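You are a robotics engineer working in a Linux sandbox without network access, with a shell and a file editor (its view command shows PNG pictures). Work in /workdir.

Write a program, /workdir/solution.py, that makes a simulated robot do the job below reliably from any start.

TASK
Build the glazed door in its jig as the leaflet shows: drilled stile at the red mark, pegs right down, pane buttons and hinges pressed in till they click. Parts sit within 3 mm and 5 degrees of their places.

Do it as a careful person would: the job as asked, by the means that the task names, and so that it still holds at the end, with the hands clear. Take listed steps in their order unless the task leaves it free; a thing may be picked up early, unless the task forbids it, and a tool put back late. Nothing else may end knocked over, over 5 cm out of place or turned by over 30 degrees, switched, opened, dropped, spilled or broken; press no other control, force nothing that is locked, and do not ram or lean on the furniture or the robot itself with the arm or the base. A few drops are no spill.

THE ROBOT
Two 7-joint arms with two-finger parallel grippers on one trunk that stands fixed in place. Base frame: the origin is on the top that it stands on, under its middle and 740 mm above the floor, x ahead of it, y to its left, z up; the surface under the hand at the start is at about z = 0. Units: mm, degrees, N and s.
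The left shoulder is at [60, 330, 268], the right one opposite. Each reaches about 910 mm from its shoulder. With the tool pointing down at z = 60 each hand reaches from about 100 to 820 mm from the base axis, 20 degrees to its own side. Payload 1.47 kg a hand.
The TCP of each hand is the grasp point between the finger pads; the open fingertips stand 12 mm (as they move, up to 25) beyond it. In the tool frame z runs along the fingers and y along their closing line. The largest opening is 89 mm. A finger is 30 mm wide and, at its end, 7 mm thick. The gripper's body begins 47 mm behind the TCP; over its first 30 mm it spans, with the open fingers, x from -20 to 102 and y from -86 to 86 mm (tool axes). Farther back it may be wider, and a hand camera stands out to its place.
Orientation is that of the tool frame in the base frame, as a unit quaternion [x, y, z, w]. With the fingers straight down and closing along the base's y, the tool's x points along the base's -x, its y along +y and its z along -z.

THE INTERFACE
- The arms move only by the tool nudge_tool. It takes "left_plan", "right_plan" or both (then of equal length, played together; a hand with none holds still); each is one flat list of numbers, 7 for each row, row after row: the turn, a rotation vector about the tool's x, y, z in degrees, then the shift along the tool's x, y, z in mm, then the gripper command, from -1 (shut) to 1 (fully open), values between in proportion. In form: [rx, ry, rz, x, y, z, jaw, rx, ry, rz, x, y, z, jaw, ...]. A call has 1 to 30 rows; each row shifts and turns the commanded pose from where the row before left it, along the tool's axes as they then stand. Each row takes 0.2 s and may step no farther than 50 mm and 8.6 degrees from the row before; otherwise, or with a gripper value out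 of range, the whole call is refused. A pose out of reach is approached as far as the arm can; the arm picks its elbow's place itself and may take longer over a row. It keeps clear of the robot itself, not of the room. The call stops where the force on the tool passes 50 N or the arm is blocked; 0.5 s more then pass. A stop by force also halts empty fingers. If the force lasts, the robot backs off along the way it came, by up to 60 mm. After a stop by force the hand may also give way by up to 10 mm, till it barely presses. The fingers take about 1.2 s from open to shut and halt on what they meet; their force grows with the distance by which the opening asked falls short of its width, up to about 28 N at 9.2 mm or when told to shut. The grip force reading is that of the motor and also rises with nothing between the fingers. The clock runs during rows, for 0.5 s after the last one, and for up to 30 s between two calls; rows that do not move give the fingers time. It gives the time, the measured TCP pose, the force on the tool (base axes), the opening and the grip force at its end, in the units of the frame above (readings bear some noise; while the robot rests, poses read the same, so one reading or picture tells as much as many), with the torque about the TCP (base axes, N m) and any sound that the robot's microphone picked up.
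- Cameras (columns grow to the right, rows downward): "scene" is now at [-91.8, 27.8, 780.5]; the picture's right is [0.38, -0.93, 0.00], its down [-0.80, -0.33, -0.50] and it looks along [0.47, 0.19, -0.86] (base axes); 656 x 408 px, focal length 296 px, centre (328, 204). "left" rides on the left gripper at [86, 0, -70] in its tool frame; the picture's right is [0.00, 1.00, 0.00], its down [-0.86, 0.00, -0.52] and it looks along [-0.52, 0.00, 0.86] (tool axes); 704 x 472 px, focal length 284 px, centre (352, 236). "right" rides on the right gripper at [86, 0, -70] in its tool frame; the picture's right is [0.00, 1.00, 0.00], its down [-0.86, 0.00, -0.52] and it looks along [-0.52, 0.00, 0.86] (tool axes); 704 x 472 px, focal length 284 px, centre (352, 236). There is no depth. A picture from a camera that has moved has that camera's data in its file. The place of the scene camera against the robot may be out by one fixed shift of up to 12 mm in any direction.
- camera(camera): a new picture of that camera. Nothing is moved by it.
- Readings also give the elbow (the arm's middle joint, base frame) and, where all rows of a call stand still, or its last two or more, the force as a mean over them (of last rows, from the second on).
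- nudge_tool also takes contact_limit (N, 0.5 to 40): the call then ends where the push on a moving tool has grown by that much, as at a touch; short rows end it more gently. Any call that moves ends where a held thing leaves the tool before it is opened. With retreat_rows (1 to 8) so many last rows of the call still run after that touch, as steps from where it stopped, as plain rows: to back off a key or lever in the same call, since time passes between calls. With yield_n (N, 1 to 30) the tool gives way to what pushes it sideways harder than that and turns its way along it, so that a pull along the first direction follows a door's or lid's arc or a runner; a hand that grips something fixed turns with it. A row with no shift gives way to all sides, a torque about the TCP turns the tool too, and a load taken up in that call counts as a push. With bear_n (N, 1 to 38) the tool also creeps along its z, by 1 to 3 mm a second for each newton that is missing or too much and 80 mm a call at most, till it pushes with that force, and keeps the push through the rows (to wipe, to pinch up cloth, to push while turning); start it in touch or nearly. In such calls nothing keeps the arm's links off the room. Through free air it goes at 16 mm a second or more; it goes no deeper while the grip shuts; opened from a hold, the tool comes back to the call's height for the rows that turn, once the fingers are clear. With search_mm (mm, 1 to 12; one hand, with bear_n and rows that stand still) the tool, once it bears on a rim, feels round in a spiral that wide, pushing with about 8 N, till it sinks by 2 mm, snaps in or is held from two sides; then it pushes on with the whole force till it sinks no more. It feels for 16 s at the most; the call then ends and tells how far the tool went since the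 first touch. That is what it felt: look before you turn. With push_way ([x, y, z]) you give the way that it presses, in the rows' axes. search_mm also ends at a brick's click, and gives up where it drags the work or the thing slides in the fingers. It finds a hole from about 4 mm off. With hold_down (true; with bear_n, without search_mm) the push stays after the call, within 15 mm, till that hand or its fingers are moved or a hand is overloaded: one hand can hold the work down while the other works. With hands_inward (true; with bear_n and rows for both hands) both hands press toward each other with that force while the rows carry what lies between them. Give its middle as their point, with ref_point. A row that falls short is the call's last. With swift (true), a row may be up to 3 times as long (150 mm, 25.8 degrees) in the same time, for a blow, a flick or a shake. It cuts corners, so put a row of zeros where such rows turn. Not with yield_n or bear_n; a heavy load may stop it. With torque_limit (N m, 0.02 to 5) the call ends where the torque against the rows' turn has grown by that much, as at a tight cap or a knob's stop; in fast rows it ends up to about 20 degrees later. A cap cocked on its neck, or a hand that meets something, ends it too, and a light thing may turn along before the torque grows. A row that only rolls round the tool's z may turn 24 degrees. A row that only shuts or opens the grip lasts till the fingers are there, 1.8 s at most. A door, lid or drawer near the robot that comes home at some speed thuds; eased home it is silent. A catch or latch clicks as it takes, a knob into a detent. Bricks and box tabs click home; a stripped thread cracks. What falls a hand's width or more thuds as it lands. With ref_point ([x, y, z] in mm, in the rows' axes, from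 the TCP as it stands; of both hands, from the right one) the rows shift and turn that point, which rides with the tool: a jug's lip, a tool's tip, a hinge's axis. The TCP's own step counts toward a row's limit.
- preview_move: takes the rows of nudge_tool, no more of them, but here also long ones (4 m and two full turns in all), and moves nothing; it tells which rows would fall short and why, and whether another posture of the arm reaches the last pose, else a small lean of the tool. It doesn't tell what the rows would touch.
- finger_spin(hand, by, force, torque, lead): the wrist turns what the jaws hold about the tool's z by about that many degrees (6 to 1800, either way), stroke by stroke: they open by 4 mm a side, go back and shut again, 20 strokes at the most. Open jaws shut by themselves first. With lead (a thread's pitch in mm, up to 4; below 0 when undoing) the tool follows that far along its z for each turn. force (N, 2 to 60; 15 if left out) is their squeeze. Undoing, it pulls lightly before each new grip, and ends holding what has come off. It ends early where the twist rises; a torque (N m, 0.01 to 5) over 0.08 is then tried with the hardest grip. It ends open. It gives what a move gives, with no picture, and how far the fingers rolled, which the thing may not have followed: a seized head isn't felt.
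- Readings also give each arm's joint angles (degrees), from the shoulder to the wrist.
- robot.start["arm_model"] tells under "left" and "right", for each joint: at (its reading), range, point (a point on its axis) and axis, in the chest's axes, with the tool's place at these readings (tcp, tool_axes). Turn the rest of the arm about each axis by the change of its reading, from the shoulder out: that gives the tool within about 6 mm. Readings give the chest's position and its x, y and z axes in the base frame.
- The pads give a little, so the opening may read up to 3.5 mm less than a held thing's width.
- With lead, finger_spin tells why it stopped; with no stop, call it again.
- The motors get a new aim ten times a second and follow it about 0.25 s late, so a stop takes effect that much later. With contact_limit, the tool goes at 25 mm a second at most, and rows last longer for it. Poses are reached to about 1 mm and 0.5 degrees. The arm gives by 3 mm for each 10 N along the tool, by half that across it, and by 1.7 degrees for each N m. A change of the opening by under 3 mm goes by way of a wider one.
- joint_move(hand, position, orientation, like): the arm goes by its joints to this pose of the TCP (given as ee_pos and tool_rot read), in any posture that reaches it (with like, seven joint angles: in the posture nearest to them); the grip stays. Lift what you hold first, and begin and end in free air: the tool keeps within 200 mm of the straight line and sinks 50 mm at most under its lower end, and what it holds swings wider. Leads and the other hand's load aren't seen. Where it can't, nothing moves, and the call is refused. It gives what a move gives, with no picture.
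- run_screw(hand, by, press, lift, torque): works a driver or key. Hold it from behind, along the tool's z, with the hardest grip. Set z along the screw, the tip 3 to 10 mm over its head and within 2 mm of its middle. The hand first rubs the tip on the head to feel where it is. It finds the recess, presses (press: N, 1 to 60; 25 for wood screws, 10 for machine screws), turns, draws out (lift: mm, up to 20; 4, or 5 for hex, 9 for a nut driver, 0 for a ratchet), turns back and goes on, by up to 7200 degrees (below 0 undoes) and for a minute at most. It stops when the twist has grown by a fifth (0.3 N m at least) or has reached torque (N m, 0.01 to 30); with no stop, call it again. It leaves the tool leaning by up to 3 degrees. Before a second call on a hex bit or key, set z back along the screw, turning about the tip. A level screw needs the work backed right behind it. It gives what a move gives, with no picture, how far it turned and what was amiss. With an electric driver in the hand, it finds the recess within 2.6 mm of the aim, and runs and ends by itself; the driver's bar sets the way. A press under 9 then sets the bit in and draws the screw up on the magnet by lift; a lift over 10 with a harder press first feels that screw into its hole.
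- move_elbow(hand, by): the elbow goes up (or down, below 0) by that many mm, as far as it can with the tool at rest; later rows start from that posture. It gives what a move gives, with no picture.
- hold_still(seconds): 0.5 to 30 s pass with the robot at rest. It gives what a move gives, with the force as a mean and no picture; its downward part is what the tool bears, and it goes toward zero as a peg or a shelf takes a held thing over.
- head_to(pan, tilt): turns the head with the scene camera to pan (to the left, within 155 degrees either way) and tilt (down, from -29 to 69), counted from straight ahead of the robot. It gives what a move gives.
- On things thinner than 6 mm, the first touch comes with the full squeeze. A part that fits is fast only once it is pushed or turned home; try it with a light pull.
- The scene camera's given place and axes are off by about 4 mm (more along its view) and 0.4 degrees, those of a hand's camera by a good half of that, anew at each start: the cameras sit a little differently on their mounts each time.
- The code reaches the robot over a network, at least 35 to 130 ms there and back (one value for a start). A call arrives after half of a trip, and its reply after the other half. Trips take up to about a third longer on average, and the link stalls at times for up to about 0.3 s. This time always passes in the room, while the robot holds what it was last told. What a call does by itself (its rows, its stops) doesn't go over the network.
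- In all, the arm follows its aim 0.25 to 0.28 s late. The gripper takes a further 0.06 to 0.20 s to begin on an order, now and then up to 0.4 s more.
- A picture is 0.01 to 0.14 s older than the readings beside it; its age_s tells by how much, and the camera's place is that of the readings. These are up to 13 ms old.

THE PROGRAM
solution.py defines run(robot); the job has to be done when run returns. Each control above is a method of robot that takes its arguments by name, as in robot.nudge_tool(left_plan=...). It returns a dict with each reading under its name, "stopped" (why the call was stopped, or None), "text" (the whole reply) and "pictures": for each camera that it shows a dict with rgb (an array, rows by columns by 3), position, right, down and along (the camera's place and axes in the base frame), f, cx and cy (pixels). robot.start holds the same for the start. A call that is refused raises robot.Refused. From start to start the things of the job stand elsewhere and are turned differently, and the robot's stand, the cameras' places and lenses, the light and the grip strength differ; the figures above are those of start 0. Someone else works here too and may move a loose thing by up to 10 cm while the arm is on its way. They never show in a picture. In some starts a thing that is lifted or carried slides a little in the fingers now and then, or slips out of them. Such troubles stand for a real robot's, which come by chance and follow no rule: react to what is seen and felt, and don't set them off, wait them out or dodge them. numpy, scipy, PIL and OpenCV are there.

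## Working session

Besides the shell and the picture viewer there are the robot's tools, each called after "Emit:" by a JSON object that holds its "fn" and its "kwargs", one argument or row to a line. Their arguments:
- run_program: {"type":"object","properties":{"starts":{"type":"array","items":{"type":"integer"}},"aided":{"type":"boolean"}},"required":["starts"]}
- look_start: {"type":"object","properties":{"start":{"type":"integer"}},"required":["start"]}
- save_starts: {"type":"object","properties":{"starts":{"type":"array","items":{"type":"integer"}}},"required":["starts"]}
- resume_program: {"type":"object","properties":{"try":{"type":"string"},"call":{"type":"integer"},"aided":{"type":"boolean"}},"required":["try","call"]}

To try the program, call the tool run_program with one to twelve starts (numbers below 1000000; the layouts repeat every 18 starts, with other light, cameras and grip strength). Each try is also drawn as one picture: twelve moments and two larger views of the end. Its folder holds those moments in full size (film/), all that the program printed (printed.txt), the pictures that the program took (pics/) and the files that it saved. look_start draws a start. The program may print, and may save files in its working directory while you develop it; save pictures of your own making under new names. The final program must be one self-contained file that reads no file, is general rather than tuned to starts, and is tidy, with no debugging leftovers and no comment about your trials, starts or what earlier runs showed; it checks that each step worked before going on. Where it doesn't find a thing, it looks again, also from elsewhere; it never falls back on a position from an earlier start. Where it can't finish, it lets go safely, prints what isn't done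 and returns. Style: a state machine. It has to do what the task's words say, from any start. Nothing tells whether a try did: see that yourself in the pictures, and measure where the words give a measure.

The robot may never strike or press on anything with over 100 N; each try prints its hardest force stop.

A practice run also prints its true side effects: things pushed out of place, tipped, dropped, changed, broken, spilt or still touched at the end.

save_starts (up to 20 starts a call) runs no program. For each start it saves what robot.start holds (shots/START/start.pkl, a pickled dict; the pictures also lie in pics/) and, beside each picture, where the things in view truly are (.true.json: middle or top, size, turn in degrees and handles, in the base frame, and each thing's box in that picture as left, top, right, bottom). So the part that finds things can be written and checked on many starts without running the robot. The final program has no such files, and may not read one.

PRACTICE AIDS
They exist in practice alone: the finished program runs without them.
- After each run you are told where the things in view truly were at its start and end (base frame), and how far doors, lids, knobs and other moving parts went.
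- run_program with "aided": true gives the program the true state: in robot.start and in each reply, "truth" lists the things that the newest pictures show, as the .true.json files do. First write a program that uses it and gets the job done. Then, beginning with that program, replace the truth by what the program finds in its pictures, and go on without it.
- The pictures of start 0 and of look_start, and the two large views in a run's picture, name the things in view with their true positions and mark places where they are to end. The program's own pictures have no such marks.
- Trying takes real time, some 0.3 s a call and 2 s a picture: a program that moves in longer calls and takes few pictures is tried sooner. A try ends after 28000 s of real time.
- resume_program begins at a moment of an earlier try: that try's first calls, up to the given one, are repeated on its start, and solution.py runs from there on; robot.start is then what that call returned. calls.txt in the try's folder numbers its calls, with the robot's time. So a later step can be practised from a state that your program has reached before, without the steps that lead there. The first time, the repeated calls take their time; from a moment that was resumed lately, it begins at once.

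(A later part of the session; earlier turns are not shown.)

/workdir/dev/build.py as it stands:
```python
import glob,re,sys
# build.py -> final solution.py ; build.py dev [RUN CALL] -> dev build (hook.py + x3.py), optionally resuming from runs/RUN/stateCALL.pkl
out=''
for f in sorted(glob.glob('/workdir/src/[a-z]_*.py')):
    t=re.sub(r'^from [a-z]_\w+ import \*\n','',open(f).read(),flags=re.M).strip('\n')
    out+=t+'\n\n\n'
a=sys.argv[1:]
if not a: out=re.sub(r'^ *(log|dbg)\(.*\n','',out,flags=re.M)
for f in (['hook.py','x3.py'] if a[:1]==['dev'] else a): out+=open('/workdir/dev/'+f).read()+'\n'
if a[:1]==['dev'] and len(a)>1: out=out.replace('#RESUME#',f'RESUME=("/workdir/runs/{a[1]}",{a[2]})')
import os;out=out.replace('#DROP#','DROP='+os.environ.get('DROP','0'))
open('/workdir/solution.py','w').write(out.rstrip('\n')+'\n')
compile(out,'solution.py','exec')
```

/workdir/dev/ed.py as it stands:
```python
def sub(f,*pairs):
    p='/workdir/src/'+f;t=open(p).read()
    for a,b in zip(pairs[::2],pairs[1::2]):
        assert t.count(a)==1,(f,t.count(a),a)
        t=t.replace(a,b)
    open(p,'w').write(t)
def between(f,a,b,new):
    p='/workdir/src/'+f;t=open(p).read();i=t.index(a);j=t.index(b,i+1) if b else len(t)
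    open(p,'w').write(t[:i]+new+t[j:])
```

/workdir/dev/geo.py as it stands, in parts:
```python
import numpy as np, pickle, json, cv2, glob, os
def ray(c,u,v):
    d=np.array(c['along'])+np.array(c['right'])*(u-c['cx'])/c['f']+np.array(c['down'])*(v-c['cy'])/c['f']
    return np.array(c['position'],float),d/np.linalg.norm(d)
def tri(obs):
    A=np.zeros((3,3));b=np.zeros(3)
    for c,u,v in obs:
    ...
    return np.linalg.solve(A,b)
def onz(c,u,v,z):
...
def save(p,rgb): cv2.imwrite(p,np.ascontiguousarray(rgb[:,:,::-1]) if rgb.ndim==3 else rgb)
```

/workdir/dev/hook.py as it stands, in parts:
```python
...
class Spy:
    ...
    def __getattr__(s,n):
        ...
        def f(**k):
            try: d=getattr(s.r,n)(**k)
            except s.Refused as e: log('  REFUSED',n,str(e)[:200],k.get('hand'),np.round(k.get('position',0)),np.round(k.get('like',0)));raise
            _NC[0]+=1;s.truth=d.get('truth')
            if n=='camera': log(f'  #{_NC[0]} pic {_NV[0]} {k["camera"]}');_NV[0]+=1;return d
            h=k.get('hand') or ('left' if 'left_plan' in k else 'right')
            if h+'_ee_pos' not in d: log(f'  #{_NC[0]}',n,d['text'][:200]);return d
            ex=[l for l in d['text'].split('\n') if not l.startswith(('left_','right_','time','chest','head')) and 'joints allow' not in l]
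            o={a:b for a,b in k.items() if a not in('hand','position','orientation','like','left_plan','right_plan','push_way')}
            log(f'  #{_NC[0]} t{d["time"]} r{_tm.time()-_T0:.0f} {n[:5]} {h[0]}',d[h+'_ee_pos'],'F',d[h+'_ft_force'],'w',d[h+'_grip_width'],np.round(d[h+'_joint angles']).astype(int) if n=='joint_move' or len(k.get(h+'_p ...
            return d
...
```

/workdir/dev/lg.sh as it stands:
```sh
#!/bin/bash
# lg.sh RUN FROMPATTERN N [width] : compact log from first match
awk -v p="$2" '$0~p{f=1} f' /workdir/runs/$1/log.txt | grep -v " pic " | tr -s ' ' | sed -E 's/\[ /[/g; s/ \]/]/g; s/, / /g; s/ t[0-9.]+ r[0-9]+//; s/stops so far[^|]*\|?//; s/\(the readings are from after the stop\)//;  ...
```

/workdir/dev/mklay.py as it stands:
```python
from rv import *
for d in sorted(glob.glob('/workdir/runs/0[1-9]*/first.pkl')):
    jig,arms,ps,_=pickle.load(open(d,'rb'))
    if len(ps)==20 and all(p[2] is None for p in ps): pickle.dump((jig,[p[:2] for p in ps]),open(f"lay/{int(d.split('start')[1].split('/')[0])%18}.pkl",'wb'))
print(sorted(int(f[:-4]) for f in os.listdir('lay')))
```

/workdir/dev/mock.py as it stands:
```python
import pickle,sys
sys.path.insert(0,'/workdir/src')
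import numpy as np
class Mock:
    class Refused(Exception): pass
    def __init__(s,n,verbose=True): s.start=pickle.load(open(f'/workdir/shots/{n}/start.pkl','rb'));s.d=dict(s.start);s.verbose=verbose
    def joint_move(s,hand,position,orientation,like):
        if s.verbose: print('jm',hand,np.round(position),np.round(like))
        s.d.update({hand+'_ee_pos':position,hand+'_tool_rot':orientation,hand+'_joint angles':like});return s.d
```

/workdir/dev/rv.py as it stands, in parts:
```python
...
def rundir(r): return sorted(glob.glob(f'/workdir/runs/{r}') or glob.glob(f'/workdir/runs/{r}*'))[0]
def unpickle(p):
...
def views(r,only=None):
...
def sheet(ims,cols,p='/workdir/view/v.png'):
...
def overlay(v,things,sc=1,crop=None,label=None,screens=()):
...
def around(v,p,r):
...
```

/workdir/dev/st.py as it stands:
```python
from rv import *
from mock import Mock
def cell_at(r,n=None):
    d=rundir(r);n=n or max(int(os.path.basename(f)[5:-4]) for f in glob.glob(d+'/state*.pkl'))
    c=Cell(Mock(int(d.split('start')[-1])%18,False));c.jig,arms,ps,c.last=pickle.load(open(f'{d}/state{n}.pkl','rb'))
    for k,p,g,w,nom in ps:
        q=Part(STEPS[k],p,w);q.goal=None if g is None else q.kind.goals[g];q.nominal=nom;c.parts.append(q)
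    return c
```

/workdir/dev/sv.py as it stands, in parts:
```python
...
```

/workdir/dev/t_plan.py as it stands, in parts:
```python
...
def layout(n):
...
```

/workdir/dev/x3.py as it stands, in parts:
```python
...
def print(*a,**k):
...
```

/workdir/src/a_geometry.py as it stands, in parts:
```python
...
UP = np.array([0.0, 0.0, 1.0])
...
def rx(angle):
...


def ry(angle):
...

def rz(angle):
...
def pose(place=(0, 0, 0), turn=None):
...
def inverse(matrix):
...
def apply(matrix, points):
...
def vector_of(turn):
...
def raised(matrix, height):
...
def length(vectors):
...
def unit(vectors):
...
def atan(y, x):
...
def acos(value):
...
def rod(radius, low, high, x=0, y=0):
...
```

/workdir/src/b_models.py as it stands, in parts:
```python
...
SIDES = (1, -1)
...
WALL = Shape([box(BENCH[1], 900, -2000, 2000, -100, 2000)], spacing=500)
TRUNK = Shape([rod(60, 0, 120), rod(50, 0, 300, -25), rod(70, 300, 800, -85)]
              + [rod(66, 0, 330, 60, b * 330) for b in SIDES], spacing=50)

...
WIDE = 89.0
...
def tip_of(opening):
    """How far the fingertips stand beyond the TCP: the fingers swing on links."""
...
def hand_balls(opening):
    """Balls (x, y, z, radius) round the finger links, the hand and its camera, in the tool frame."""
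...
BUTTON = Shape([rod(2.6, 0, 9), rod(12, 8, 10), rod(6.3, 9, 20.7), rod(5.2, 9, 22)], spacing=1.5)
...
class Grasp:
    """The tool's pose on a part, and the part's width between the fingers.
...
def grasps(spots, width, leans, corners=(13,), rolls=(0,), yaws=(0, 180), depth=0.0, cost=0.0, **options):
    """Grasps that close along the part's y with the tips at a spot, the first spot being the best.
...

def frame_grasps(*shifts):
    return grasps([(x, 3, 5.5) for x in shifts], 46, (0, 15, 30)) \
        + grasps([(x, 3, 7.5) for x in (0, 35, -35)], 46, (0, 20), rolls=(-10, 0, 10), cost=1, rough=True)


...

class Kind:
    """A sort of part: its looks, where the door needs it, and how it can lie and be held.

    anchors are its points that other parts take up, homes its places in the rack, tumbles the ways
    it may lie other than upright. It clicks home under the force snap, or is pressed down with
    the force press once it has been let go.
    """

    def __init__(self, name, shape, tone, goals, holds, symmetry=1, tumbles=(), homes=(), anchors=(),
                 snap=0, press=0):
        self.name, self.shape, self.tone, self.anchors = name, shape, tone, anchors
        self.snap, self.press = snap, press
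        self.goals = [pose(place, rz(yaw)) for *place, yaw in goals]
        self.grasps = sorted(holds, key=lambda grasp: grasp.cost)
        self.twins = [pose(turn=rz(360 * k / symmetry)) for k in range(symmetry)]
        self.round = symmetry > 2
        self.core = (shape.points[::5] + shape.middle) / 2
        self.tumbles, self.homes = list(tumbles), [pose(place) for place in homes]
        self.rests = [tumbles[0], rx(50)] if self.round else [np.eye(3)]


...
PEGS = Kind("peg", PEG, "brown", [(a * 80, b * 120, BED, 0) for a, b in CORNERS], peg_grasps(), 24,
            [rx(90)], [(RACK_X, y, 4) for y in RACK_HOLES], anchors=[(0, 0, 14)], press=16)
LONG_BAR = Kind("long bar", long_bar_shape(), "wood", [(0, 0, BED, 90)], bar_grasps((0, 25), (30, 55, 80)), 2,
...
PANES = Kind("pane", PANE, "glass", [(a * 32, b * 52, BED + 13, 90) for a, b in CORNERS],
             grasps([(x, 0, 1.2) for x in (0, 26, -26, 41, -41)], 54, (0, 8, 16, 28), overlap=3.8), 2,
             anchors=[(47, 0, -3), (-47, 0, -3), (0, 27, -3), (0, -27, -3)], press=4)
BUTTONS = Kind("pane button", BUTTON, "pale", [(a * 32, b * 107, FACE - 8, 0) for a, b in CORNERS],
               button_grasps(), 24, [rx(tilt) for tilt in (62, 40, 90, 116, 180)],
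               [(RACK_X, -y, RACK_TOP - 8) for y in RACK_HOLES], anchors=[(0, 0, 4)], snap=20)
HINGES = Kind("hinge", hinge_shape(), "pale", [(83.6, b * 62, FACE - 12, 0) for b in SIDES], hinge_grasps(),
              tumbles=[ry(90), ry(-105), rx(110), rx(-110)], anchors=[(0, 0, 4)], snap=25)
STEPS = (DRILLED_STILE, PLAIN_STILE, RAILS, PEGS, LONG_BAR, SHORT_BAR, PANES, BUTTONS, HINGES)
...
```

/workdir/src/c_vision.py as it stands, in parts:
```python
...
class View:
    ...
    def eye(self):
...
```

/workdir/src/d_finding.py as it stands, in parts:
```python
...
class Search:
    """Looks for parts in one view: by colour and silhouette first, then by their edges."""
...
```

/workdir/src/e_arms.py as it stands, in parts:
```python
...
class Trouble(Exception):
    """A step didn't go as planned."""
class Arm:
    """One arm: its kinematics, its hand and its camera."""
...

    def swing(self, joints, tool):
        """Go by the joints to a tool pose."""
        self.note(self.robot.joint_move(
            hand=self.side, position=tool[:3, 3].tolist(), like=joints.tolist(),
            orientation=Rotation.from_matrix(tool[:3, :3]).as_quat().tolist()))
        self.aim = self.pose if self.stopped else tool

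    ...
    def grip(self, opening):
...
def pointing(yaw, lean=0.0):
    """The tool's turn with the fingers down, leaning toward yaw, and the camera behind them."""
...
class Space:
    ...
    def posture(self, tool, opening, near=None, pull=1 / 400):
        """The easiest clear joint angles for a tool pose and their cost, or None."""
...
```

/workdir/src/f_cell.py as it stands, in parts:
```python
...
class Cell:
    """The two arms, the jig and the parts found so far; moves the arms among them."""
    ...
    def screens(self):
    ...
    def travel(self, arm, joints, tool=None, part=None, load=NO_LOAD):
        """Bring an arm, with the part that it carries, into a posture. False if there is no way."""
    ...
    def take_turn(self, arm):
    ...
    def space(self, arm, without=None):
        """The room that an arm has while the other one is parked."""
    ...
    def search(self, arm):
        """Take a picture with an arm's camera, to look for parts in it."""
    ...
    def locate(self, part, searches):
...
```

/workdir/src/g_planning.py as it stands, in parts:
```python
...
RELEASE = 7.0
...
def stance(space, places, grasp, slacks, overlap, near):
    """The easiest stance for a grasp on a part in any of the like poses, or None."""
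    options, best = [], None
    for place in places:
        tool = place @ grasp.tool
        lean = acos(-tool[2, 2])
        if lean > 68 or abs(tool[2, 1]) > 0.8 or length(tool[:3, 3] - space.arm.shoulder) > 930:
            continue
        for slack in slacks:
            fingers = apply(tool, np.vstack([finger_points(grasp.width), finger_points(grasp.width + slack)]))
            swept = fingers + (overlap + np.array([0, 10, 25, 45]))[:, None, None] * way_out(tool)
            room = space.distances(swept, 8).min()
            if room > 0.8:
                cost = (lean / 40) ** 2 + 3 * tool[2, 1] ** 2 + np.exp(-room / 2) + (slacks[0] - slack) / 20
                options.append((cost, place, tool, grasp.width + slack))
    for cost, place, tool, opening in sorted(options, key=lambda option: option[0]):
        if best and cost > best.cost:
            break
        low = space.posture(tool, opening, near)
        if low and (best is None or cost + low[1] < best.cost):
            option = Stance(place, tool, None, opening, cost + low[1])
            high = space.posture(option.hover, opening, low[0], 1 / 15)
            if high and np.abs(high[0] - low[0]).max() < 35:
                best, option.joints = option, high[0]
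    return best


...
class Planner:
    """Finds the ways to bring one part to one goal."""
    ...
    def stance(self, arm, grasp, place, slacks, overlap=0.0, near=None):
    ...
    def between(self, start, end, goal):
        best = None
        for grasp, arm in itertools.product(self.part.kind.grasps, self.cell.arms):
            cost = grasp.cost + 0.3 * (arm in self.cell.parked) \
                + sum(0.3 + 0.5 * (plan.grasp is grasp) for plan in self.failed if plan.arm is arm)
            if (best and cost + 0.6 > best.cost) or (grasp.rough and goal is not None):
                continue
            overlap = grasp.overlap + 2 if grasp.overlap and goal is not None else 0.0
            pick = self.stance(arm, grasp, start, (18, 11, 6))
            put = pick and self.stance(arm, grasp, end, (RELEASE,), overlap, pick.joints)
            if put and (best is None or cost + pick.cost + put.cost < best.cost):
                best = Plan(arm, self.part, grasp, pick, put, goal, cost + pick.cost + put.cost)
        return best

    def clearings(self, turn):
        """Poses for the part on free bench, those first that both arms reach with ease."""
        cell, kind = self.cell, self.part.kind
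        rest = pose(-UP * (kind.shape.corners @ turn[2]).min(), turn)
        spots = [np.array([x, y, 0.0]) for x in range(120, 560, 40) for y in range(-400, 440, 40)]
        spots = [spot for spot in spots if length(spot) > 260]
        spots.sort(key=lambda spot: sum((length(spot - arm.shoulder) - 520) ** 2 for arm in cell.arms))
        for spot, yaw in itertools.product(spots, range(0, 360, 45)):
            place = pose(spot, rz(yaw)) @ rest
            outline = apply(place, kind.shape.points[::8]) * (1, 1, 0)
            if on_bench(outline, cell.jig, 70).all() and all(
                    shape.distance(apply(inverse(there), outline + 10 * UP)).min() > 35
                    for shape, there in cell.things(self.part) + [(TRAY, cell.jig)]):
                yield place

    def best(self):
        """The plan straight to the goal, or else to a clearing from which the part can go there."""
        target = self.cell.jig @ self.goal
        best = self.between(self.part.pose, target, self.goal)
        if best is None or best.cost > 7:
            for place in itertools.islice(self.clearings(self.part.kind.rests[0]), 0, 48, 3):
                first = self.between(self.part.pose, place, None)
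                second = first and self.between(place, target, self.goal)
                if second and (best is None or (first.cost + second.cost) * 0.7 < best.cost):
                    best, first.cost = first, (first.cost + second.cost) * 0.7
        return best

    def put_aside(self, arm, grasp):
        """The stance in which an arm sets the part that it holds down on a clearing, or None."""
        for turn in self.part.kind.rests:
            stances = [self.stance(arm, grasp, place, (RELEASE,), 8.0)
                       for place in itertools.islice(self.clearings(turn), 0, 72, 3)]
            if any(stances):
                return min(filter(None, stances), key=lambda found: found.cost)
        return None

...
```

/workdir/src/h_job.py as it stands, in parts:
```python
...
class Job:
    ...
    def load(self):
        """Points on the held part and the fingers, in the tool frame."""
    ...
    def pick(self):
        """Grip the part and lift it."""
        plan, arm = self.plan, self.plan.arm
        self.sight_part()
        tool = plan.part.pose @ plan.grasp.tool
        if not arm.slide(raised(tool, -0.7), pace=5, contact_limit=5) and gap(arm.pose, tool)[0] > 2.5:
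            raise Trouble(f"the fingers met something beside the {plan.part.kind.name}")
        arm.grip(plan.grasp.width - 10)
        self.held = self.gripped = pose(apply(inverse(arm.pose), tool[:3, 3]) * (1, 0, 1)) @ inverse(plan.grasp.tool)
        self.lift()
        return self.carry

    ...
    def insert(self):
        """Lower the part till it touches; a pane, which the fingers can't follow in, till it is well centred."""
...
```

```bash
cd /workdir/dev && ./lg.sh 020_start37 'STATE approach 328' 9 200 | tail -7;  ./lg.sh 020_start37 'STATE approach 411' 9 200 | tail -3; ./lg.sh 020_start53 'STATE approach 343' 9 200 | tail -3; tail -12 ../runs/020_start43/log.txt | cut -c1-150 | grep -v ' pic'; python3 sv.py 020_start37 0.9 2 103 104 >/dev/null
```

```text
 #330 nudge l [153.5 330.2 562.7] F [-0.4 0.5 -0.5] w 65.3 
 #331 joint l [413.4 -118.1 280.0] F [0.0 0.6 -0.3] w 65.3 [40 5 12 108 -3 49 -6] 
 #332 joint l [188.7 -295.9 102.5] F [0.4 1.5 -0.4] w 65.3 [65 28 13 114 -3 12 -9] 
sight [0.8 0.6 0.] r[0. 0. 0.1] 2.44
 #334 nudge l [187.4 -293.9 63.5] F [0.2 1.1 -0.8] w 65.3 
STATE pick 334
sight [-0.2 -0.1 0.] r[0. 0. -0.] 2.44
STATE pick 416
sight [-0.2 0. 0.] r[0. 0. 0.] 2.45
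 #418 nudge r [187.4 -285.0 55.6] F [0.7 0.2 0.0] w 65.3 {'contact_limit': 5} right hand out of reach approached as far as the arm can: row 3 (row 3: the arm would meet the robot's body; short by 5.0 
sight [0.2 0. 0.] r[0. 0. -0.] 2.45
 #349 nudge l [191.8 -287.1 51.2] F [0.3 0.2 -0.3] w 71.6 {'contact_limit': 5} left hand out of reach approached as far as the arm can: row 4 (row 4: the arm would meet the robot's body; short by 5.0 
TROUBLE the fingers met something beside the pane
PLACED pane button [-0.2  0.1  0. ] r[ 0.   0.  -1.2] 0.69 1.00
STATE choose 498
  #499 t813.8 r1040 joint r [620.7, -252.3, 122.5] F [0.6, -0.3, 0.4] w 19.7 [ 16  26  -4  99 -11  57 -72]  
  #501 t816.2 r1043 joint r [614.7, -247.5, 122.5] F [0.5, -0.1, 0.1] w 19.7 [12 33 -4 88  2 72 -3]  
INSPECT pane button [ 620. -247.   10.] 2.07 -> ([620.9, -247.3, 8.9], 'tilt 38 0.64 1.10')
STATE give_up 502
STATE finish 502
  #503 t834.0 r1071 joint r [152.9, -329.8, 562.9] F [0.5, -0.6, 0.3] w 19.7 [  0 -45   0  90   0 135   0]  
```

View /workdir/view/v.png

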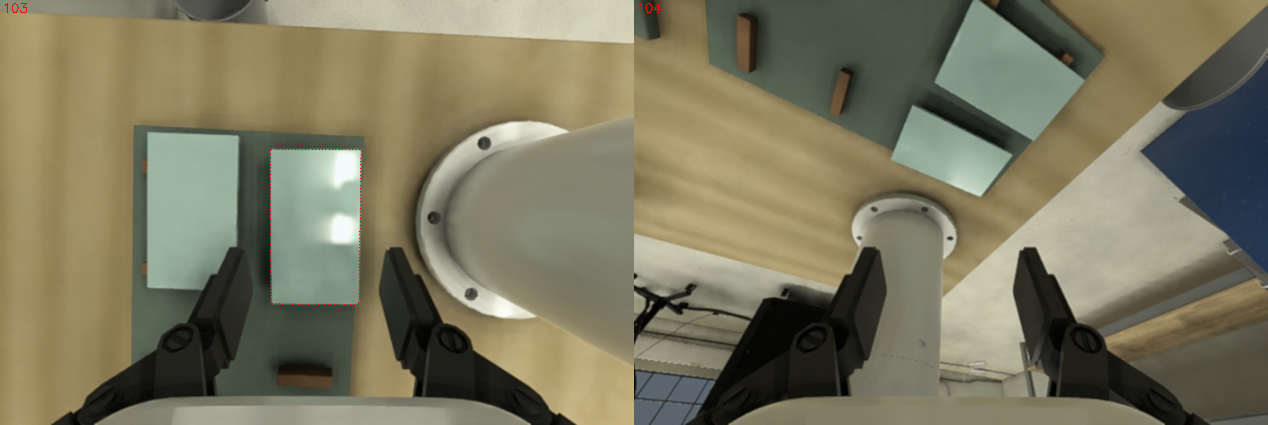

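```bash
cd /workdir && cat > dev/x4.py <<'E'
def run(robot):
    import re
    c=Cell(robot);c.jig=pose((280,60,0));L,R=c.arms;c.take_turn(L);rng=np.random.default_rng(0);out=[]
    home=pose((280,-250,150),pointing(-90));c.travel(L,c.space(L).posture(home,89)[0],home)
    for k in range(900):
        if k%150==0: L.grip([65,20,45,89,60,72][k//150])
        head=k%10==9
        base=np.array((0,0,0.) if head else (60,-330,0.));ang=rng.uniform(-70,30) if head else rng.uniform(-15,50)
        turn=pointing(-90+rng.uniform(-140,140),rng.choice([0,0,rng.uniform(-25,40)]))@rx(rng.choice([0,0,rng.uniform(-15,15)]))
        if k%3==0 and not head: ang=rng.uniform(0,30);turn=pointing(-90+rng.uniform(-15,15),rng.uniform(0,45))
        z=rng.uniform(22,60) if k%2 else rng.uniform(22,130)
        Ts=[pose(base+rz(ang)@(d,0,z),turn) for d in np.arange(210,95,-4.)]
        rows=[];here=L.aim
        for T in Ts: s=inverse(here)@T;here=T;rows+=[*vector_of(s),*s[:3,3],2*L.asked/89-1]
        try: t=robot.preview_move(left_plan=[float(x) for x in rows])['text']
        except robot.Refused as e: t=str(e)
        out.append((Ts,L.opening,base,t))
    _pk.dump(out,open('probe.pkl','wb'))
E
python3 dev/build.py hook.py x4.py; cat dev/smoke.py | head -12
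```

```text
import runpy,os
from mock import Mock
os.chdir('/tmp');m=Mock(0,False);n=[0]
def cam(camera):
    n[0]+=1
    if n[0]>9: raise KeyboardInterrupt
    return m.d
m.camera=cam
try: runpy.run_path('/workdir/solution.py')['run'](m)
except KeyboardInterrupt: print('smoke ok')
```

Emit:
{"fn": "run_program", "kwargs": {
  "starts": [1],
  "aided": true
}}

```text
start 1: the program ran to its end; ended at 98 s after 908 calls; force stops 0; side effects: none; picture: runs/021_start1/film.png
truly, at the start (base frame, mm): drilled hinge stile middle [272.0, 266.0, 9.0], turned 0.0 degrees; plain stile middle [293.0, 344.0, 9.0], turned -1.0 degrees; door rail middle [158.0, 442.0, 9.0], turned -9.0 degrees; door rail middle [433.0, 632.0, 9.0], turned -174.0 degrees; long glazing bar middle [347.0, -231.0, 9.0], turned -84.0 degrees; short glazing bar middle [471.0, -236.0, 9.0], turned 34.0 degrees; corner peg middle [440.0, 207.0, 21.0], turned -90.0 degrees; frosted pane middle [191.0, -189.0, 16.0], turned -90.0 degrees; corner peg middle [440.0, 165.0, 21.0], turned -90.0 degrees; frosted pane middle [189.0, -320.0, 16.0], turned -87.0 degrees; corner peg middle [440.0, 123.0, 21.0], turned -90.0 degrees; frosted pane middle [275.0, -193.0, 16.0], turned -87.0 degrees; corner peg middle [440.0, 81.0, 21.0], turned -90.0 degrees; frosted pane middle [264.0, -326.0, 16.0], turned -89.0 degrees; pane button middle [440.0, 39.0, 17.0], turned -90.0 degrees; pane button middle [440.0, -3.0, 17.0], turned -90.0 degrees
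truly, at the end (base frame, mm): drilled hinge stile middle [272.0, 266.0, 9.0], turned 0.0 degrees; plain stile middle [293.0, 344.0, 9.0], turned -1.0 degrees; door rail middle [433.0, 632.0, 9.0], turned -174.0 degrees; long glazing bar middle [347.0, -231.0, 9.0], turned -84.0 degrees; short glazing bar middle [471.0, -236.0, 9.0], turned 34.0 degrees; corner peg middle [440.0, 207.0, 21.0], turned -90.0 degrees; frosted pane middle [191.0, -189.0, 16.0], turned -90.0 degrees; corner peg middle [440.0, 165.0, 21.0], turned -90.0 degrees; frosted pane middle [189.0, -320.0, 16.0], turned -87.0 degrees; corner peg middle [440.0, 123.0, 21.0], turned -90.0 degrees; frosted pane middle [275.0, -193.0, 16.0], turned -87.0 degrees; corner peg middle [440.0, 81.0, 21.0], turned -90.0 degrees; frosted pane middle [264.0, -326.0, 16.0], turned -89.0 degrees; pane button middle [440.0, 39.0, 17.0], turned -90.0 degrees; pane button middle [440.0, -3.0, 17.0], turned -90.0 degrees; pane button middle [440.0, -45.0, 17.0], turned -90.0 degrees
```

```bash
cd /workdir/dev && cat > /tmp/c.py <<'E'
import sys;sys.path.insert(0,'/workdir/dev')
from rv import *
import re,collections
D=pickle.load(open(rundir('021')+'/probe.pkl','rb'));S=[];C=collections.Counter()
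for Ts,op,base,t in D:
    m=re.search(r'\(row (\d+): ([^;]*);',t);C[(m[2] if m else t[:30],base[0])]+=1
    if m and int(m[1])>1 and 'body' in m[2]: S.append(((Ts[int(m[1])-1]+Ts[int(m[1])-2])/2,op,base))
print(C);pickle.dump(S,open('/tmp/S.pkl','wb'))
for b0 in (60,0):
  R=collections.defaultdict(list)
  for T,op,base in S:
    if base[0]!=b0: continue
    h=hand_balls(op);p=apply(T,h[:,:3]);d=length((p-base)[:,:2])-h[:,3]+1000*(p[:,2]>(200 if b0 else 150));i=d.argmin();R[(i if i<8 else i-4,int(op/10+.5))].append(d[i])
  print({(int(k[0]),k[1]):(len(v),*np.percentile(v,[0,50,100]).round().astype(int).tolist()) for k,v in sorted(R.items())})
E
python3 /tmp/c.py
```

```text
Counter({("the arm would meet the robot's body", np.float64(60.0)): 577, ('the arm would meet the other arm', np.float64(60.0)): 150, ('joint 7 at its end (1 is at the shoulder)', np.float64(60.0)): 45, ('every row is in reach', np.float64(0.0)): 44, ('the arm is stretched', np.float64(60.0)): 33, ("the arm would meet the robot's body", np.float64(0.0)): 31, ('the arm would meet the other arm', np.float64(0.0)): 12, ('every row is in reach', np.float64(60.0)): 5, ('joint 1, 7 at its end (1 is at the shoulder)', np.float64(0.0)): 1, ('joint 7 at its end (1 is at the shoulder)', np.float64(0.0)): 1, ('joint 1, 2 at its end (1 is at the shoulder)', np.float64(0.0)): 1})
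{(0, 2): (3, 78, 78, 82), (0, 5): (3, 78, 78, 80), (0, 6): (3, 72, 78, 78), (0, 7): (4, 77, 78, 80), (0, 9): (4, 78, 80, 82), (4, 2): (6, 81, 85, 90), (4, 5): (13, 79, 84, 106), (4, 6): (17, 81, 89, 109), (4, 7): (5, 75, 88, 89), (4, 9): (3, 81, 91, 97), (5, 2): (21, 71, 77, 90), (5, 5): (51, 65, 76, 138), (5, 6): (110, 60, 75, 139), (5, 7): (57, 56, 71, 127), (5, 9): (66, 57, 69, 120), (6, 2): (31, 63, 81, 87), (6, 5): (9, 62, 74, 89), (6, 6): (10, 71, 78, 86), (6, 7): (6, 70, 79, 85), (6, 9): (3, 68, 70, 92), (7, 6): (1, 121, 121, 121)}
{(5, 6): (4, 26, 31, 33), (5, 7): (2, 22, 24, 26), (6, 5): (1, 21, 21, 21), (6, 6): (1, 12, 12, 12), (7, 5): (1, 61, 61, 61)}
```

```bash
cd /workdir/dev && cat > /tmp/c.py <<'E'
import sys;sys.path.insert(0,'/workdir/dev')
from rv import *
from scipy.optimize import least_squares
S=[s for s in pickle.load(open('/tmp/S.pkl','rb')) if s[2][0]==60]
T=np.array([s[0] for s in S]);T[:,:3,3]-=(60,-330,0);op=np.array([s[1] for s in S]);tip=tip_of(op)
# closing line toward base, no roll: distance vs z, opening, lean
d=length(T[:,:2,3]);al=np.abs((unit(T[:,:3,3]*(1,1,0))*T[:,:3,1]).sum(1));lean=acos(-T[:,2,2])
for o in (20,45,60,65,72,89):
    k=np.flatnonzero((np.abs(op-o)<2)&(al>.97)&(np.abs(T[:,2,1])<.03));k=k[np.argsort(T[k,2,3])]
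    print(o,' '.join('z%.0f/l%.0f:%.0f'%(T[i,2,3],lean[i],d[i]) for i in k[::max(1,len(k)//14)]))
E
python3 /tmp/c.py
```

```text
20 z26/l4:144 z26/l11:148 z28/l13:136 z30/l1:144 z44/l32:136 z46/l15:140 z48/l1:140 z51/l19:136 z52/l19:140 z57/l11:124 z58/l4:128 z58/l21:128 z59/l27:120 z64/l34:116 z70/l38:132 z77/l0:132 z95/l0:132 z95/l39:112 z98/l0:132 z104/l37:132 z110/l2:128 z112/l8:124
45 z23/l8:164 z24/l42:132 z35/l3:152 z36/l0:152 z38/l9:152 z40/l18:140 z41/l1:152 z42/l32:144 z43/l0:152 z47/l42:136 z47/l34:136 z47/l45:144 z48/l0:144 z55/l31:132 z67/l27:136 z71/l0:144 z72/l32:136 z75/l13:132 z78/l15:136 z98/l36:124 z102/l38:128 z113/l15:140 z115/l34:116 z116/l9:132 z127/l16:124
60 z23/l5:156 z24/l7:160 z26/l43:160 z27/l21:160 z28/l6:160 z28/l4:160 z29/l26:160 z35/l39:148 z38/l30:144 z38/l9:156 z38/l44:164 z45/l3:152 z50/l29:136 z51/l45:124 z53/l19:148 z54/l32:132 z58/l5:144 z89/l18:148 z94/l0:144 z96/l34:124 z105/l25:132 z110/l27:148 z114/l6:144 z121/l26:132 z123/l30:120
65 z24/l35:140 z25/l25:140 z26/l19:148 z30/l0:156 z31/l15:152 z36/l26:136 z38/l33:136 z41/l17:148 z42/l14:156 z48/l13:144 z50/l16:144 z50/l42:160 z51/l0:148 z65/l4:148 z67/l0:140 z71/l16:136 z72/l43:128 z77/l33:128 z80/l39:136 z82/l26:132 z101/l5:144 z106/l10:144 z107/l29:128 z111/l1:148 z115/l27:140
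72 z22/l34:156 z26/l36:156 z27/l9:156 z32/l22:160 z38/l2:156 z40/l13:152 z46/l20:148 z58/l11:148 z73/l7:148 z79/l35:132 z85/l30:132 z89/l43:144 z106/l10:152 z113/l32:128 z118/l10:144
89 z24/l9:160 z24/l31:144 z27/l41:148 z30/l36:156 z31/l0:164 z31/l17:168 z32/l5:156 z34/l0:160 z38/l20:164 z39/l25:156 z41/l25:148 z42/l0:156 z42/l7:156 z44/l8:160 z46/l28:140 z48/l19:148 z51/l0:152 z53/l3:156 z53/l19:144 z55/l27:148 z70/l35:140 z91/l2:156 z91/l13:156 z108/l11:152
```

```bash
cd /workdir/dev && cat > /tmp/d.py <<'E'
exec(open('/tmp/c.py').read().split('# closing')[0])
def model(x,T,op):
    tip=tip_of(op);o=0*op;B=x[:12].reshape(3,4);H=[]
    for b in (1,-1):
        H+=[(o,b*(op/2+x[12]),tip-x[13],x[14]),(o,b*(op/2+x[15]),tip-x[16],x[17]),(o,b*(op*x[18]/100+x[19]),o+x[20],x[21]),(o+x[22],o+b*x[23],o+x[24],x[25])]
    H+=[(o,o,o+x[26],x[27]),(o,o,o+x[28],x[29])]
    D=np.array([[length(np.einsum('nij,nj->ni',T[:,:3,:3],np.c_[h[0],h[1],h[2]])+T[:,:3,3]-b[:3])-h[3]-b[3] for b in B] for h in H])
    return D.reshape(-1,len(op))
x0=np.array([0,0,20,100,0,0,80,80,0,0,140,75, 5,15,20,10,45,22,30,30,-65,25,85,5,-76,30,-100,55,-160,46.])
best=None;rng=np.random.default_rng(0)
for k in range(12):
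    r=least_squares(lambda x:np.r_[model(x,T,op).min(0),(x-x0)*.03],x0+rng.normal(0,8,30)*(k>0),loss='cauchy',f_scale=2)
    if best is None or r.cost<best.cost: best=r
x=best.x;np.save('/tmp/x.npy',x);D=model(x,T,op);e=D.min(0);print(x[:12].round().reshape(3,4).tolist(),x[12:].round());print(np.percentile(e,[0,5,25,50,75,90,95,100]).round(1))
print(np.bincount(D.argmin(0)[abs(e)<4],minlength=30).reshape(10,3).T)
E
python3 /tmp/d.py
```

```text
[[12.0, -3.0, 48.0, 80.0], [16.0, 0.0, 68.0, 75.0], [7.0, -4.0, 142.0, 74.0]] [   4.   15.   -4.   -5.   15.   12.   24.   50.  -54.    5.  119.   43.  -70.   54.  -86.   46. -168.   50.]
[-22.   -3.7  -1.3   0.    1.3   2.4   3.1  65.3]
[[  0   6   0   0   0  61   0   0   0   0]
 [  0   0  18   0   0  42 155   0   7   0]
 [  0   1   8   0   0   2  55   4  36   1]]
```

```bash
cd /workdir/dev && cat > /tmp/f.py <<'E'
exec(open('/tmp/d.py').read().split('x0=')[0]);x=np.load('/tmp/x.npy')
import re,collections
print(collections.Counter(re.sub(r'[\d.]+','#',t.split('degrees;',1)[-1])[:150] for *_,t in pickle.load(open(rundir('021')+'/probe.pkl','rb'))).most_common(6))
place=pose((129,10,14),rz(93))
for lean in (20,30,40,50,60):
    s=f'{lean}:'
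    for xc in (27,33,39,45,51):
        for zc in (-1,4):
            t=place@pose((xc,0,zc),ry(180+lean))@pose((0,0,-tip_of(54)));t2=t@pose(turn=rz(180))
            s+=' %d/%d:%.0f,%.0f'%(xc,zc,*model(x,np.array([t,t2]),np.array([60.,60])).min(0))
    print(s)
E
python3 /tmp/f.py
```

```text
[(' no clear posture reaches the last pose from here)', 768), ('every row is in reach', 49), (' no clear posture reaches the last pose from here; it does with the tool turned by [-#, #, #] degrees about the base axes)', 29), (' another posture of the arm reaches the last pose)', 19), (' no clear posture reaches the last pose from here; it does with the tool turned by [-#, #, -#] degrees about the base axes)', 12), (' no clear posture reaches the last pose from here; it does with the tool turned by [#, #, #] degrees about the base axes)', 11)]
20: 27/-1:-36,-2 27/4:-36,-1 33/-1:-39,2 33/4:-39,3 39/-1:-41,7 39/4:-41,8 45/-1:-43,12 45/4:-43,13 51/-1:-45,17 51/4:-45,18
30: 27/-1:-44,6 27/4:-44,7 33/-1:-46,11 33/4:-45,12 39/-1:-47,16 39/4:-46,16 45/-1:-47,20 45/4:-47,19 51/-1:-47,24 51/4:-47,23
40: 27/-1:-46,13 27/4:-45,12 33/-1:-46,16 33/4:-44,15 39/-1:-45,19 39/4:-44,18 45/-1:-43,22 45/4:-42,21 51/-1:-42,25 51/4:-41,24
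50: 27/-1:-40,14 27/4:-39,13 33/-1:-38,17 33/4:-37,16 39/-1:-36,20 39/4:-34,19 45/-1:-33,23 45/4:-32,22 51/-1:-30,27 51/4:-29,26
60: 27/-1:-29,16 27/4:-28,14 33/-1:-25,18 33/4:-24,17 39/-1:-22,21 39/4:-21,20 45/-1:-18,25 45/4:-17,24 51/-1:-14,28 51/4:-13,27
```

```bash
cd /workdir/dev && cat > /tmp/f.py <<'E'
import sys;sys.path.insert(0,'/workdir/dev')
from st import *
r='020_start43';c=cell_at(r);p=[p for p in c.parts if p.kind is BUTTONS and p.goal is None][0]
ns=[m['n'] for m in unpickle(rundir(r)+'/views.pkl')][-2:];vs=views(r,ns)
c.locate(p,[Search(v,c.jig,c.screens()) for v in vs]);q=inverse(c.jig)@p.pose;print(q[:3,3],q[:3,2]);pickle.dump(p.pose,open('/tmp/b43.pkl','wb'))
sheet([overlay(v,[(BUTTON,p.pose)],3,around(v,p.middle,70)) for v in vs],2)
E
python3 /tmp/f.py
```

```text
[132.4  -17.79   0.25] [ 0.16 -0.6   0.79]
```

View /workdir/view/v.png

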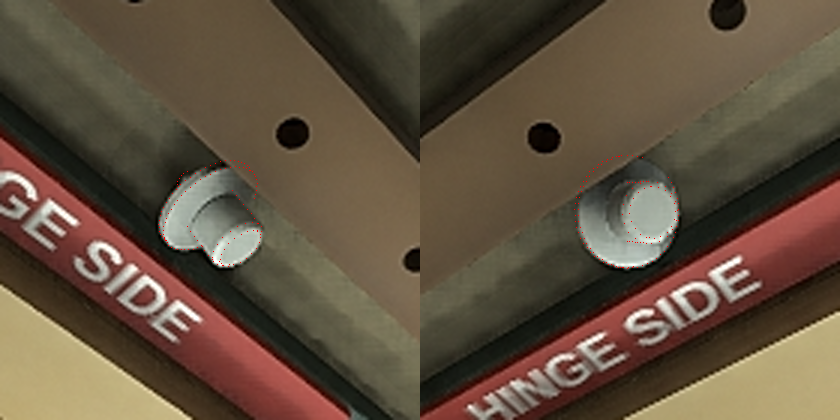

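```bash
cd /workdir && cat > /tmp/e.py <<'E'
import sys;sys.path.insert(0,'/workdir/dev')
from ed import *
t=open('/workdir/src/b_models.py').read()
a=t.index('def frame_grasps');b=t.index('class Kind')
t=t[:a]+'''def pinches(one, other, spins=range(0, 360, 15), corners=(0, -11, 11)):
    """Rough grasps between two points of a part, from all round the line that joins them."""
    line = np.subtract(other, one)
    across = pose(one + line / 2, rz(atan(-line[0], line[1])) @ rx(90 - acos(unit(line)[2])))
    back = 3.5 - tip_of(length(line))
    return [Grasp(across @ pose(turn=ry(spin)) @ pose((corner, 0, back), rz(yaw)), length(line), 1.5, rough=True)
            for spin, corner, yaw in itertools.product(spins, corners, (0, 180))]


def frame_grasps(*shifts):
    return grasps([(x, 3, 5.5) for x in shifts], 46, (0, 15, 30)) \\
        + grasps([(x, 3, 7.5) for x in (0, 35, -35)], 46, (0, 20), rolls=(-10, 0, 10), cost=1, rough=True) \\
        + pinches((0, -9, 0), (0, -9, 18), (160, 180, 200), [0]) + pinches((0, 9, 0), (0, 9, 18), (-20, 0, 20), [0])


def bar_grasps(shifts, far):
    return grasps([(x, 0, 2.7) for x in shifts], 20, (0, 15, 30, 45)) \\
        + grasps([(x, 0, 7.2) for x in far], 20, (0, 15, 30), rolls=(-14, 0, 14), cost=1, rough=True) \\
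        + [grasp for x in (27, -27) for grasp in pinches((x, 2, 0), (x, 2, 18), (-20, 0, 20), [0])]


def pane_grasps():
    return grasps([(x, 0, 1.2) for x in (0, 26, 41)], 54, (0, 8, 16, 28), overlap=3.8) \\
        + grasps([(x, 0, -2) for x in (0, 26, 46)], 54, (20, 35), cost=1, rough=True)


def peg_grasps():
    return grasps([(0, 0, 13)], 8, (0, 20), yaws=(0,), overlap=6.5) \\
        + grasps([(0, 0, 21)], 8, (0, 20), yaws=(0,), cost=1) \\
        + grasps([(0, 0, 26)], 8, (35, 45), (-11,), yaws=(0,), cost=1, overlap=10) \\
        + grasps([(0, 0, 17)], 8, (50, 70, 90), (-14, 0, 14), yaws=(0,), depth=1.8, cost=1, rough=True) \\
        + pinches((1.5, 0, 0), (1.5, 0, 34), range(210, 331, 15), (0, -12, 12))


def button_grasps():
    return grasps([(x, 0, 11) for x in (0, 7, -7)], 12.6, (0,), yaws=(0,)) \\
        + grasps([(0, 0, 12.3), (4, 0, 12.3), (-4, 0, 12.3), (0, 0, 15.5)], 12.6, (15, 30, 45), yaws=(0,)) \\
        + grasps([(0, 0, 9)], 24, range(0, 181, 15), (-11, -5, 5, 11), yaws=(0,), depth=3, rough=True) \\
        + pinches((0, -12, 8), (0, 6.3, 20.7)) + pinches((0, 0, 0), (0, 0, 22), [0])


def hinge_grasps():
    return [grasp for width, yaws, cost in ((14, (0, 180), 0), (13, (90, 270), 1.5))
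            for grasp in grasps([(6.2, 0, 36)], width, (0, 20, 40), (6,), yaws=yaws, cost=cost)
            + grasps([(6.2, 0, 38)], width, (45, 60), (-10,), yaws=yaws, cost=cost + 1)] \\
        + [grasp for b in SIDES for grasp in pinches((-9.6, b * 8.6, 6), (9.6, b * -8.6, 6))]


'''+t[b:]
open('/workdir/src/b_models.py','w').write(t)
sub('b_models.py','''
             grasps([(x, 0, 1.2) for x in (0, 26, -26, 41, -41)], 54, (0, 8, 16, 28), overlap=3.8), 2,
''',''' pane_grasps(), 2,
''','''    it may lie other than upright. It clicks home under the force snap, or is pressed down with
    the force press once it has been let go.''','''    it may lie other than upright, rests those in which it is set down on the bench; from all of
    these it falls into the first. It clicks home under the force snap, or is pressed down with the
    force press once it has been let go.''',
'''homes=(), anchors=(),
                 snap=0, press=0):''','''homes=(), anchors=(),
                 rests=(rx(0), rx(42), rx(-42)), snap=0, press=0):''',
'''        self.snap, self.press = snap, press''','''        self.rests, self.snap, self.press = rests, snap, press''',
'''        self.rests = [tumbles[0], rx(50)] if self.round else [np.eye(3)]
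''','',
'anchors=[(0, 0, 14)], press=16)','anchors=[(0, 0, 14)], rests=(rx(90), rx(50)), press=16)',
'''anchors=[(0, 0, 4)], snap=20)''','''anchors=[(0, 0, 4)],
               rests=(rx(40), rx(62), rx(20), rx(116)), snap=20)''',
'''tumbles=[ry(90), ry(-105), rx(110), rx(-110)], anchors=[(0, 0, 4)], snap=25)''',
'''tumbles=[ry(92), ry(-104), ry(96) @ rz(48), ry(96) @ rz(-48), rx(110), rx(-110)],
              anchors=[(0, 0, 4)], rests=(rx(0), ry(-104), ry(92)), snap=25)''')
sub('g_planning.py','''            for place in itertools.islice(self.clearings(self.part.kind.rests[0]), 0, 48, 3):
                first = self.between(self.part.pose, place, None)
                second = first and self.between(place, target, self.goal)
                if second and (best is None or (first.cost + second.cost) * 0.7 < best.cost):
                    best, first.cost = first, (first.cost + second.cost) * 0.7
        return best
''','''            for clearing in itertools.islice(self.clearings(), 0, 48, 3):
                places = [self.resting(clearing, turn) for turn in self.part.kind.rests]
                first = next(filter(None, (self.between(self.part.pose, place, None) for place in places)), None)
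                second = first and self.between(places[0], target, self.goal)
                if second and (best is None or (first.cost + second.cost) * 0.7 < best.cost):
                    best, first.cost = first, (first.cost + second.cost) * 0.7
        return best
''','''    def clearings(self, turn):
        """Poses for the part on free bench, those first that both arms reach with ease."""
        cell, kind = self.cell, self.part.kind
        rest = pose(-UP * (kind.shape.corners @ turn[2]).min(), turn)
''','''    def resting(self, clearing, turn):
        return clearing @ pose(-UP * (self.part.kind.shape.corners @ turn[2]).min(), turn)

    def clearings(self):
        """Spots and headings for the part on free bench, those first that both arms reach with ease."""
        cell, kind = self.cell, self.part.kind
''','''            place = pose(spot, rz(yaw)) @ rest
            outline = apply(place, kind.shape.points[::8]) * (1, 1, 0)
''','''            place = pose(spot, rz(yaw))
            outline = apply(self.resting(place, kind.rests[0]), kind.shape.points[::8]) * (1, 1, 0)
''','''            stances = [self.stance(arm, grasp, place, (RELEASE,), 8.0)
                       for place in itertools.islice(self.clearings(turn), 0, 72, 3)]''','''            stances = [self.stance(arm, grasp, self.resting(clearing, turn), (RELEASE,), 8.0)
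                       for clearing in itertools.islice(self.clearings(), 0, 72, 3)]''',
'''            overlap = grasp.overlap + 2 if grasp.overlap and goal is not None else 0.0
''','''            overlap = 4.0 if goal is None else grasp.overlap and grasp.overlap + 2
''',
'''            if high and np.abs(high[0] - low[0]).max() < 35:''','''            if high and np.abs(high[0] - low[0]).max() < 35 and space.arm.may_take(raised(tool, -1.5), opening):''')
sub('e_arms.py','''    def swing(self''','''    def may_take(self, tool, opening):
        """False if the robot finds a tool pose too near the foot of an arm."""
        if length(tool[:2, 3] - ARM_FEET).min() > 215:
            return True
        step = inverse(self.aim) @ tool
        row = np.r_[vector_of(step), step[:3, 3], 2 * min(opening, WIDE) / WIDE - 1].tolist()
        text = self.robot.preview_move(**{f"{self.side}_plan": row})["text"]
        return "no clear posture" not in text or "other arm" in text

    def swing(self''')
sub('b_models.py','''rod(66, 0, 330, 60, b * 330) for b in SIDES]''','''rod(63, 0, 330, *foot) for foot in ARM_FEET]''','''TRUNK = Shape''','''ARM_FEET = [(60, 330), (60, -330)]
TRUNK = Shape''')
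E
python3 /tmp/e.py 2>&1 | tail -3; cd dev; cp /tmp/x.npy guard.npy; cat >> mock.py <<'E'

def _guard(T,op,x=np.load('/workdir/dev/guard.npy')):
    tip=tip_of(op);H=[(0,0,x[26],x[27]),(0,0,x[28],x[29])]
    for b in (1,-1): H+=[(0,b*(op/2+x[12]),tip-x[13],x[14]),(0,b*(op/2+x[15]),tip-x[16],x[17]),(0,b*(op*x[18]/100+x[19]),x[20],x[21]),(x[22],b*x[23],x[24],x[25])]
    return min(length(apply(T,np.array(h[:3]))-b[:3]-(60,s*330,0))-h[3]-b[3] for h in H for b in x[:12].reshape(3,4) for s in (1,-1))
Arm.may_take=lambda s,T,op:_guard(T,op)>0
def _ht(s,**k): raise KeyboardInterrupt
Mock.head_to=_ht
E
sed -i "s/            if n=='camera': log/            if n=='preview_move': log('  #%d prev'%_NC[0],d['text'][40:170]);return d\n            if n=='camera': log/" hook.py
head -3 mock.py; grep -c preview ../runs/021_start1/calls.txt; python3 mklay.py;  OMP_NUM_THREADS=1 timeout 570 python3 t_plan.py 1 7 10 17 2>&1 | cut -c1-200
```

```text
import pickle,sys
sys.path.insert(0,'/workdir/src')
import numpy as np
900
[0, 1, 2, 4, 7, 13, 17]
Traceback (most recent call last):
  File "/workdir/dev/t_plan.py", line 2, in <module>
    from mock import Mock
  File "/workdir/dev/mock.py", line 15, in <module>
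    Arm.may_take=lambda s,T,op:_guard(T,op)>0
    ^^^
NameError: name 'Arm' is not defined
```

```bash
cd /workdir/dev && sed -i 's/^def _guard/from e_arms import *\ndef _guard/' mock.py; python3 - <<'E'
from ed import *
sub('h_job.py','''            raise Trouble(f"the fingers met something beside the {plan.part.kind.name}")''','''            arm.refused += [] if arm.stopped else [tool]
            raise Trouble(f"the fingers don't get down beside the {plan.part.kind.name}")''')
E
OMP_NUM_THREADS=1 timeout 570 python3 t_plan.py 1 7 10 17 2>&1 | cut -c1-200; grep -h -m1 "out of reach" ../runs/020_start53/log.txt | cut -c100-420
```

```text
1: DR r PL r RA l/30 l(39,69) PE l l r r LO r SH r PA l l/8 l/28S l l PA l l r r HI l l | 38 moves 30s
7: DR r PL r RA r/15 r PE r r r r LO r/15 SH r/33S(38,86) r PA r r r/8 r/28 PA r r r r HI r r(35,87) | 29 moves 28s
17 drilled stile right [269. 276.] L0 276 0 0 [69 41  2 81 -2 58 75] [ 47  14   6 122  -2  44 144]
10: DR r PL r RA l l PE l l l l LO r SH r PA r l l/8 r PA r r/120S r/78S r HI l l(33,87) | 34 moves 263s
17: DR r!NG PL l RA l/15 l PE l l r r LO r SH l/30(16,129) PA l l l l/16 PA l l r r/15 HI l l(28,87) | 34 moves 34s
ft hand out of reach, approached as far as the arm can: row 4 (row 4: the arm would meet the robot's body; short by 5.0 mm and 0.0 degrees)
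```

```bash
cd /workdir/dev && sed -n '/^class Prism/,/def edges/p;/^class Shape/,/^class Terrain/p' ../src/a_geometry.py | grep -A12 "def distance" | head -48; cat > /tmp/f.py <<'E'
import sys;sys.path.insert(0,'/workdir/dev')
from t_plan import *
import cProfile,pstats
c=layout(10);p=c.parts[-1]
cProfile.run('pl=Planner(c,p,BUTTONS.goals[0],[]).best()','/tmp/prof');pstats.Stats('/tmp/prof').strip_dirs().sort_stats('cumtime').print_stats(14)
E
OMP_NUM_THREADS=1 python3 /tmp/f.py | tail -13 | cut -c1-110
```

```text
    def distance(self, points):
        """About how far the points are outside; below zero inside."""
        return (points @ self.normals.T - self.limits).max(-1)

    def hides(self, points, eye, margin):
        room = self.limits + margin - points @ self.normals.T
        rate = (eye - points) @ self.normals.T
        rate[np.abs(rate) < 1e-9] = 1e-9
        cut = room / rate
        return np.where(rate < 0, cut, 0).max(1) < np.where(rate > 0, cut, 1).min(1)

    def edges(self):
class Shape:
--
    def distance(self, points):
        return np.min([solid.distance(points) for solid in self.solids], 0)

    def hides(self, points, eye, margin=-0.3):
        return np.any([solid.hides(points, eye, margin) for solid in self.solids], 0)

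    def edges_from(self, eye):
        """The edge points that an eye sees, with the outlines of the round solids."""
        lines = []
        for solid in self.solids:
            middle = solid.outline.mean(0)
            away = eye[:2] - middle
            if solid.radius and length(away) > 1.5 * solid.radius:
--
    def distance(self, points):
        return (length(points[:, None] - self.middles) - self.radii).min(1)

    def hides(self, points, eye):
        rays, middles = points - eye, self.middles - eye
        nearest = np.clip(rays @ middles.T / length(rays)[:, None] ** 2, 0, 1)
        return (length(nearest[..., None] * rays[:, None] - middles) < self.radii).any(1)


class Terrain:
       69    0.042    0.001  106.446    1.543 g_planning.py:75(between)
    30098    0.060    0.000  106.391    0.004 g_planning.py:68(stance)
     1640    1.185    0.001  106.326    0.065 g_planning.py:25(stance)
    67886   12.844    0.000   88.792    0.001 e_arms.py:222(distances)
  3191456   41.599    0.000   41.599    0.000 {method 'reduce' of 'numpy.ufunc' objects}
  1736121    1.093    0.000   29.321    0.000 a_geometry.py:76(length)
   258116    0.468    0.000   29.150    0.000 a_geometry.py:186(distance)
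  1736121    6.268    0.000   28.079    0.000 _linalg.py:2623(norm)
  1052453    6.902    0.000   27.259    0.000 a_geometry.py:117(distance)
       16    0.000    0.000   23.746    1.484 {built-in method builtins.next}
       68    0.000    0.000   23.746    0.349 g_planning.py:113(<genexpr>)
```

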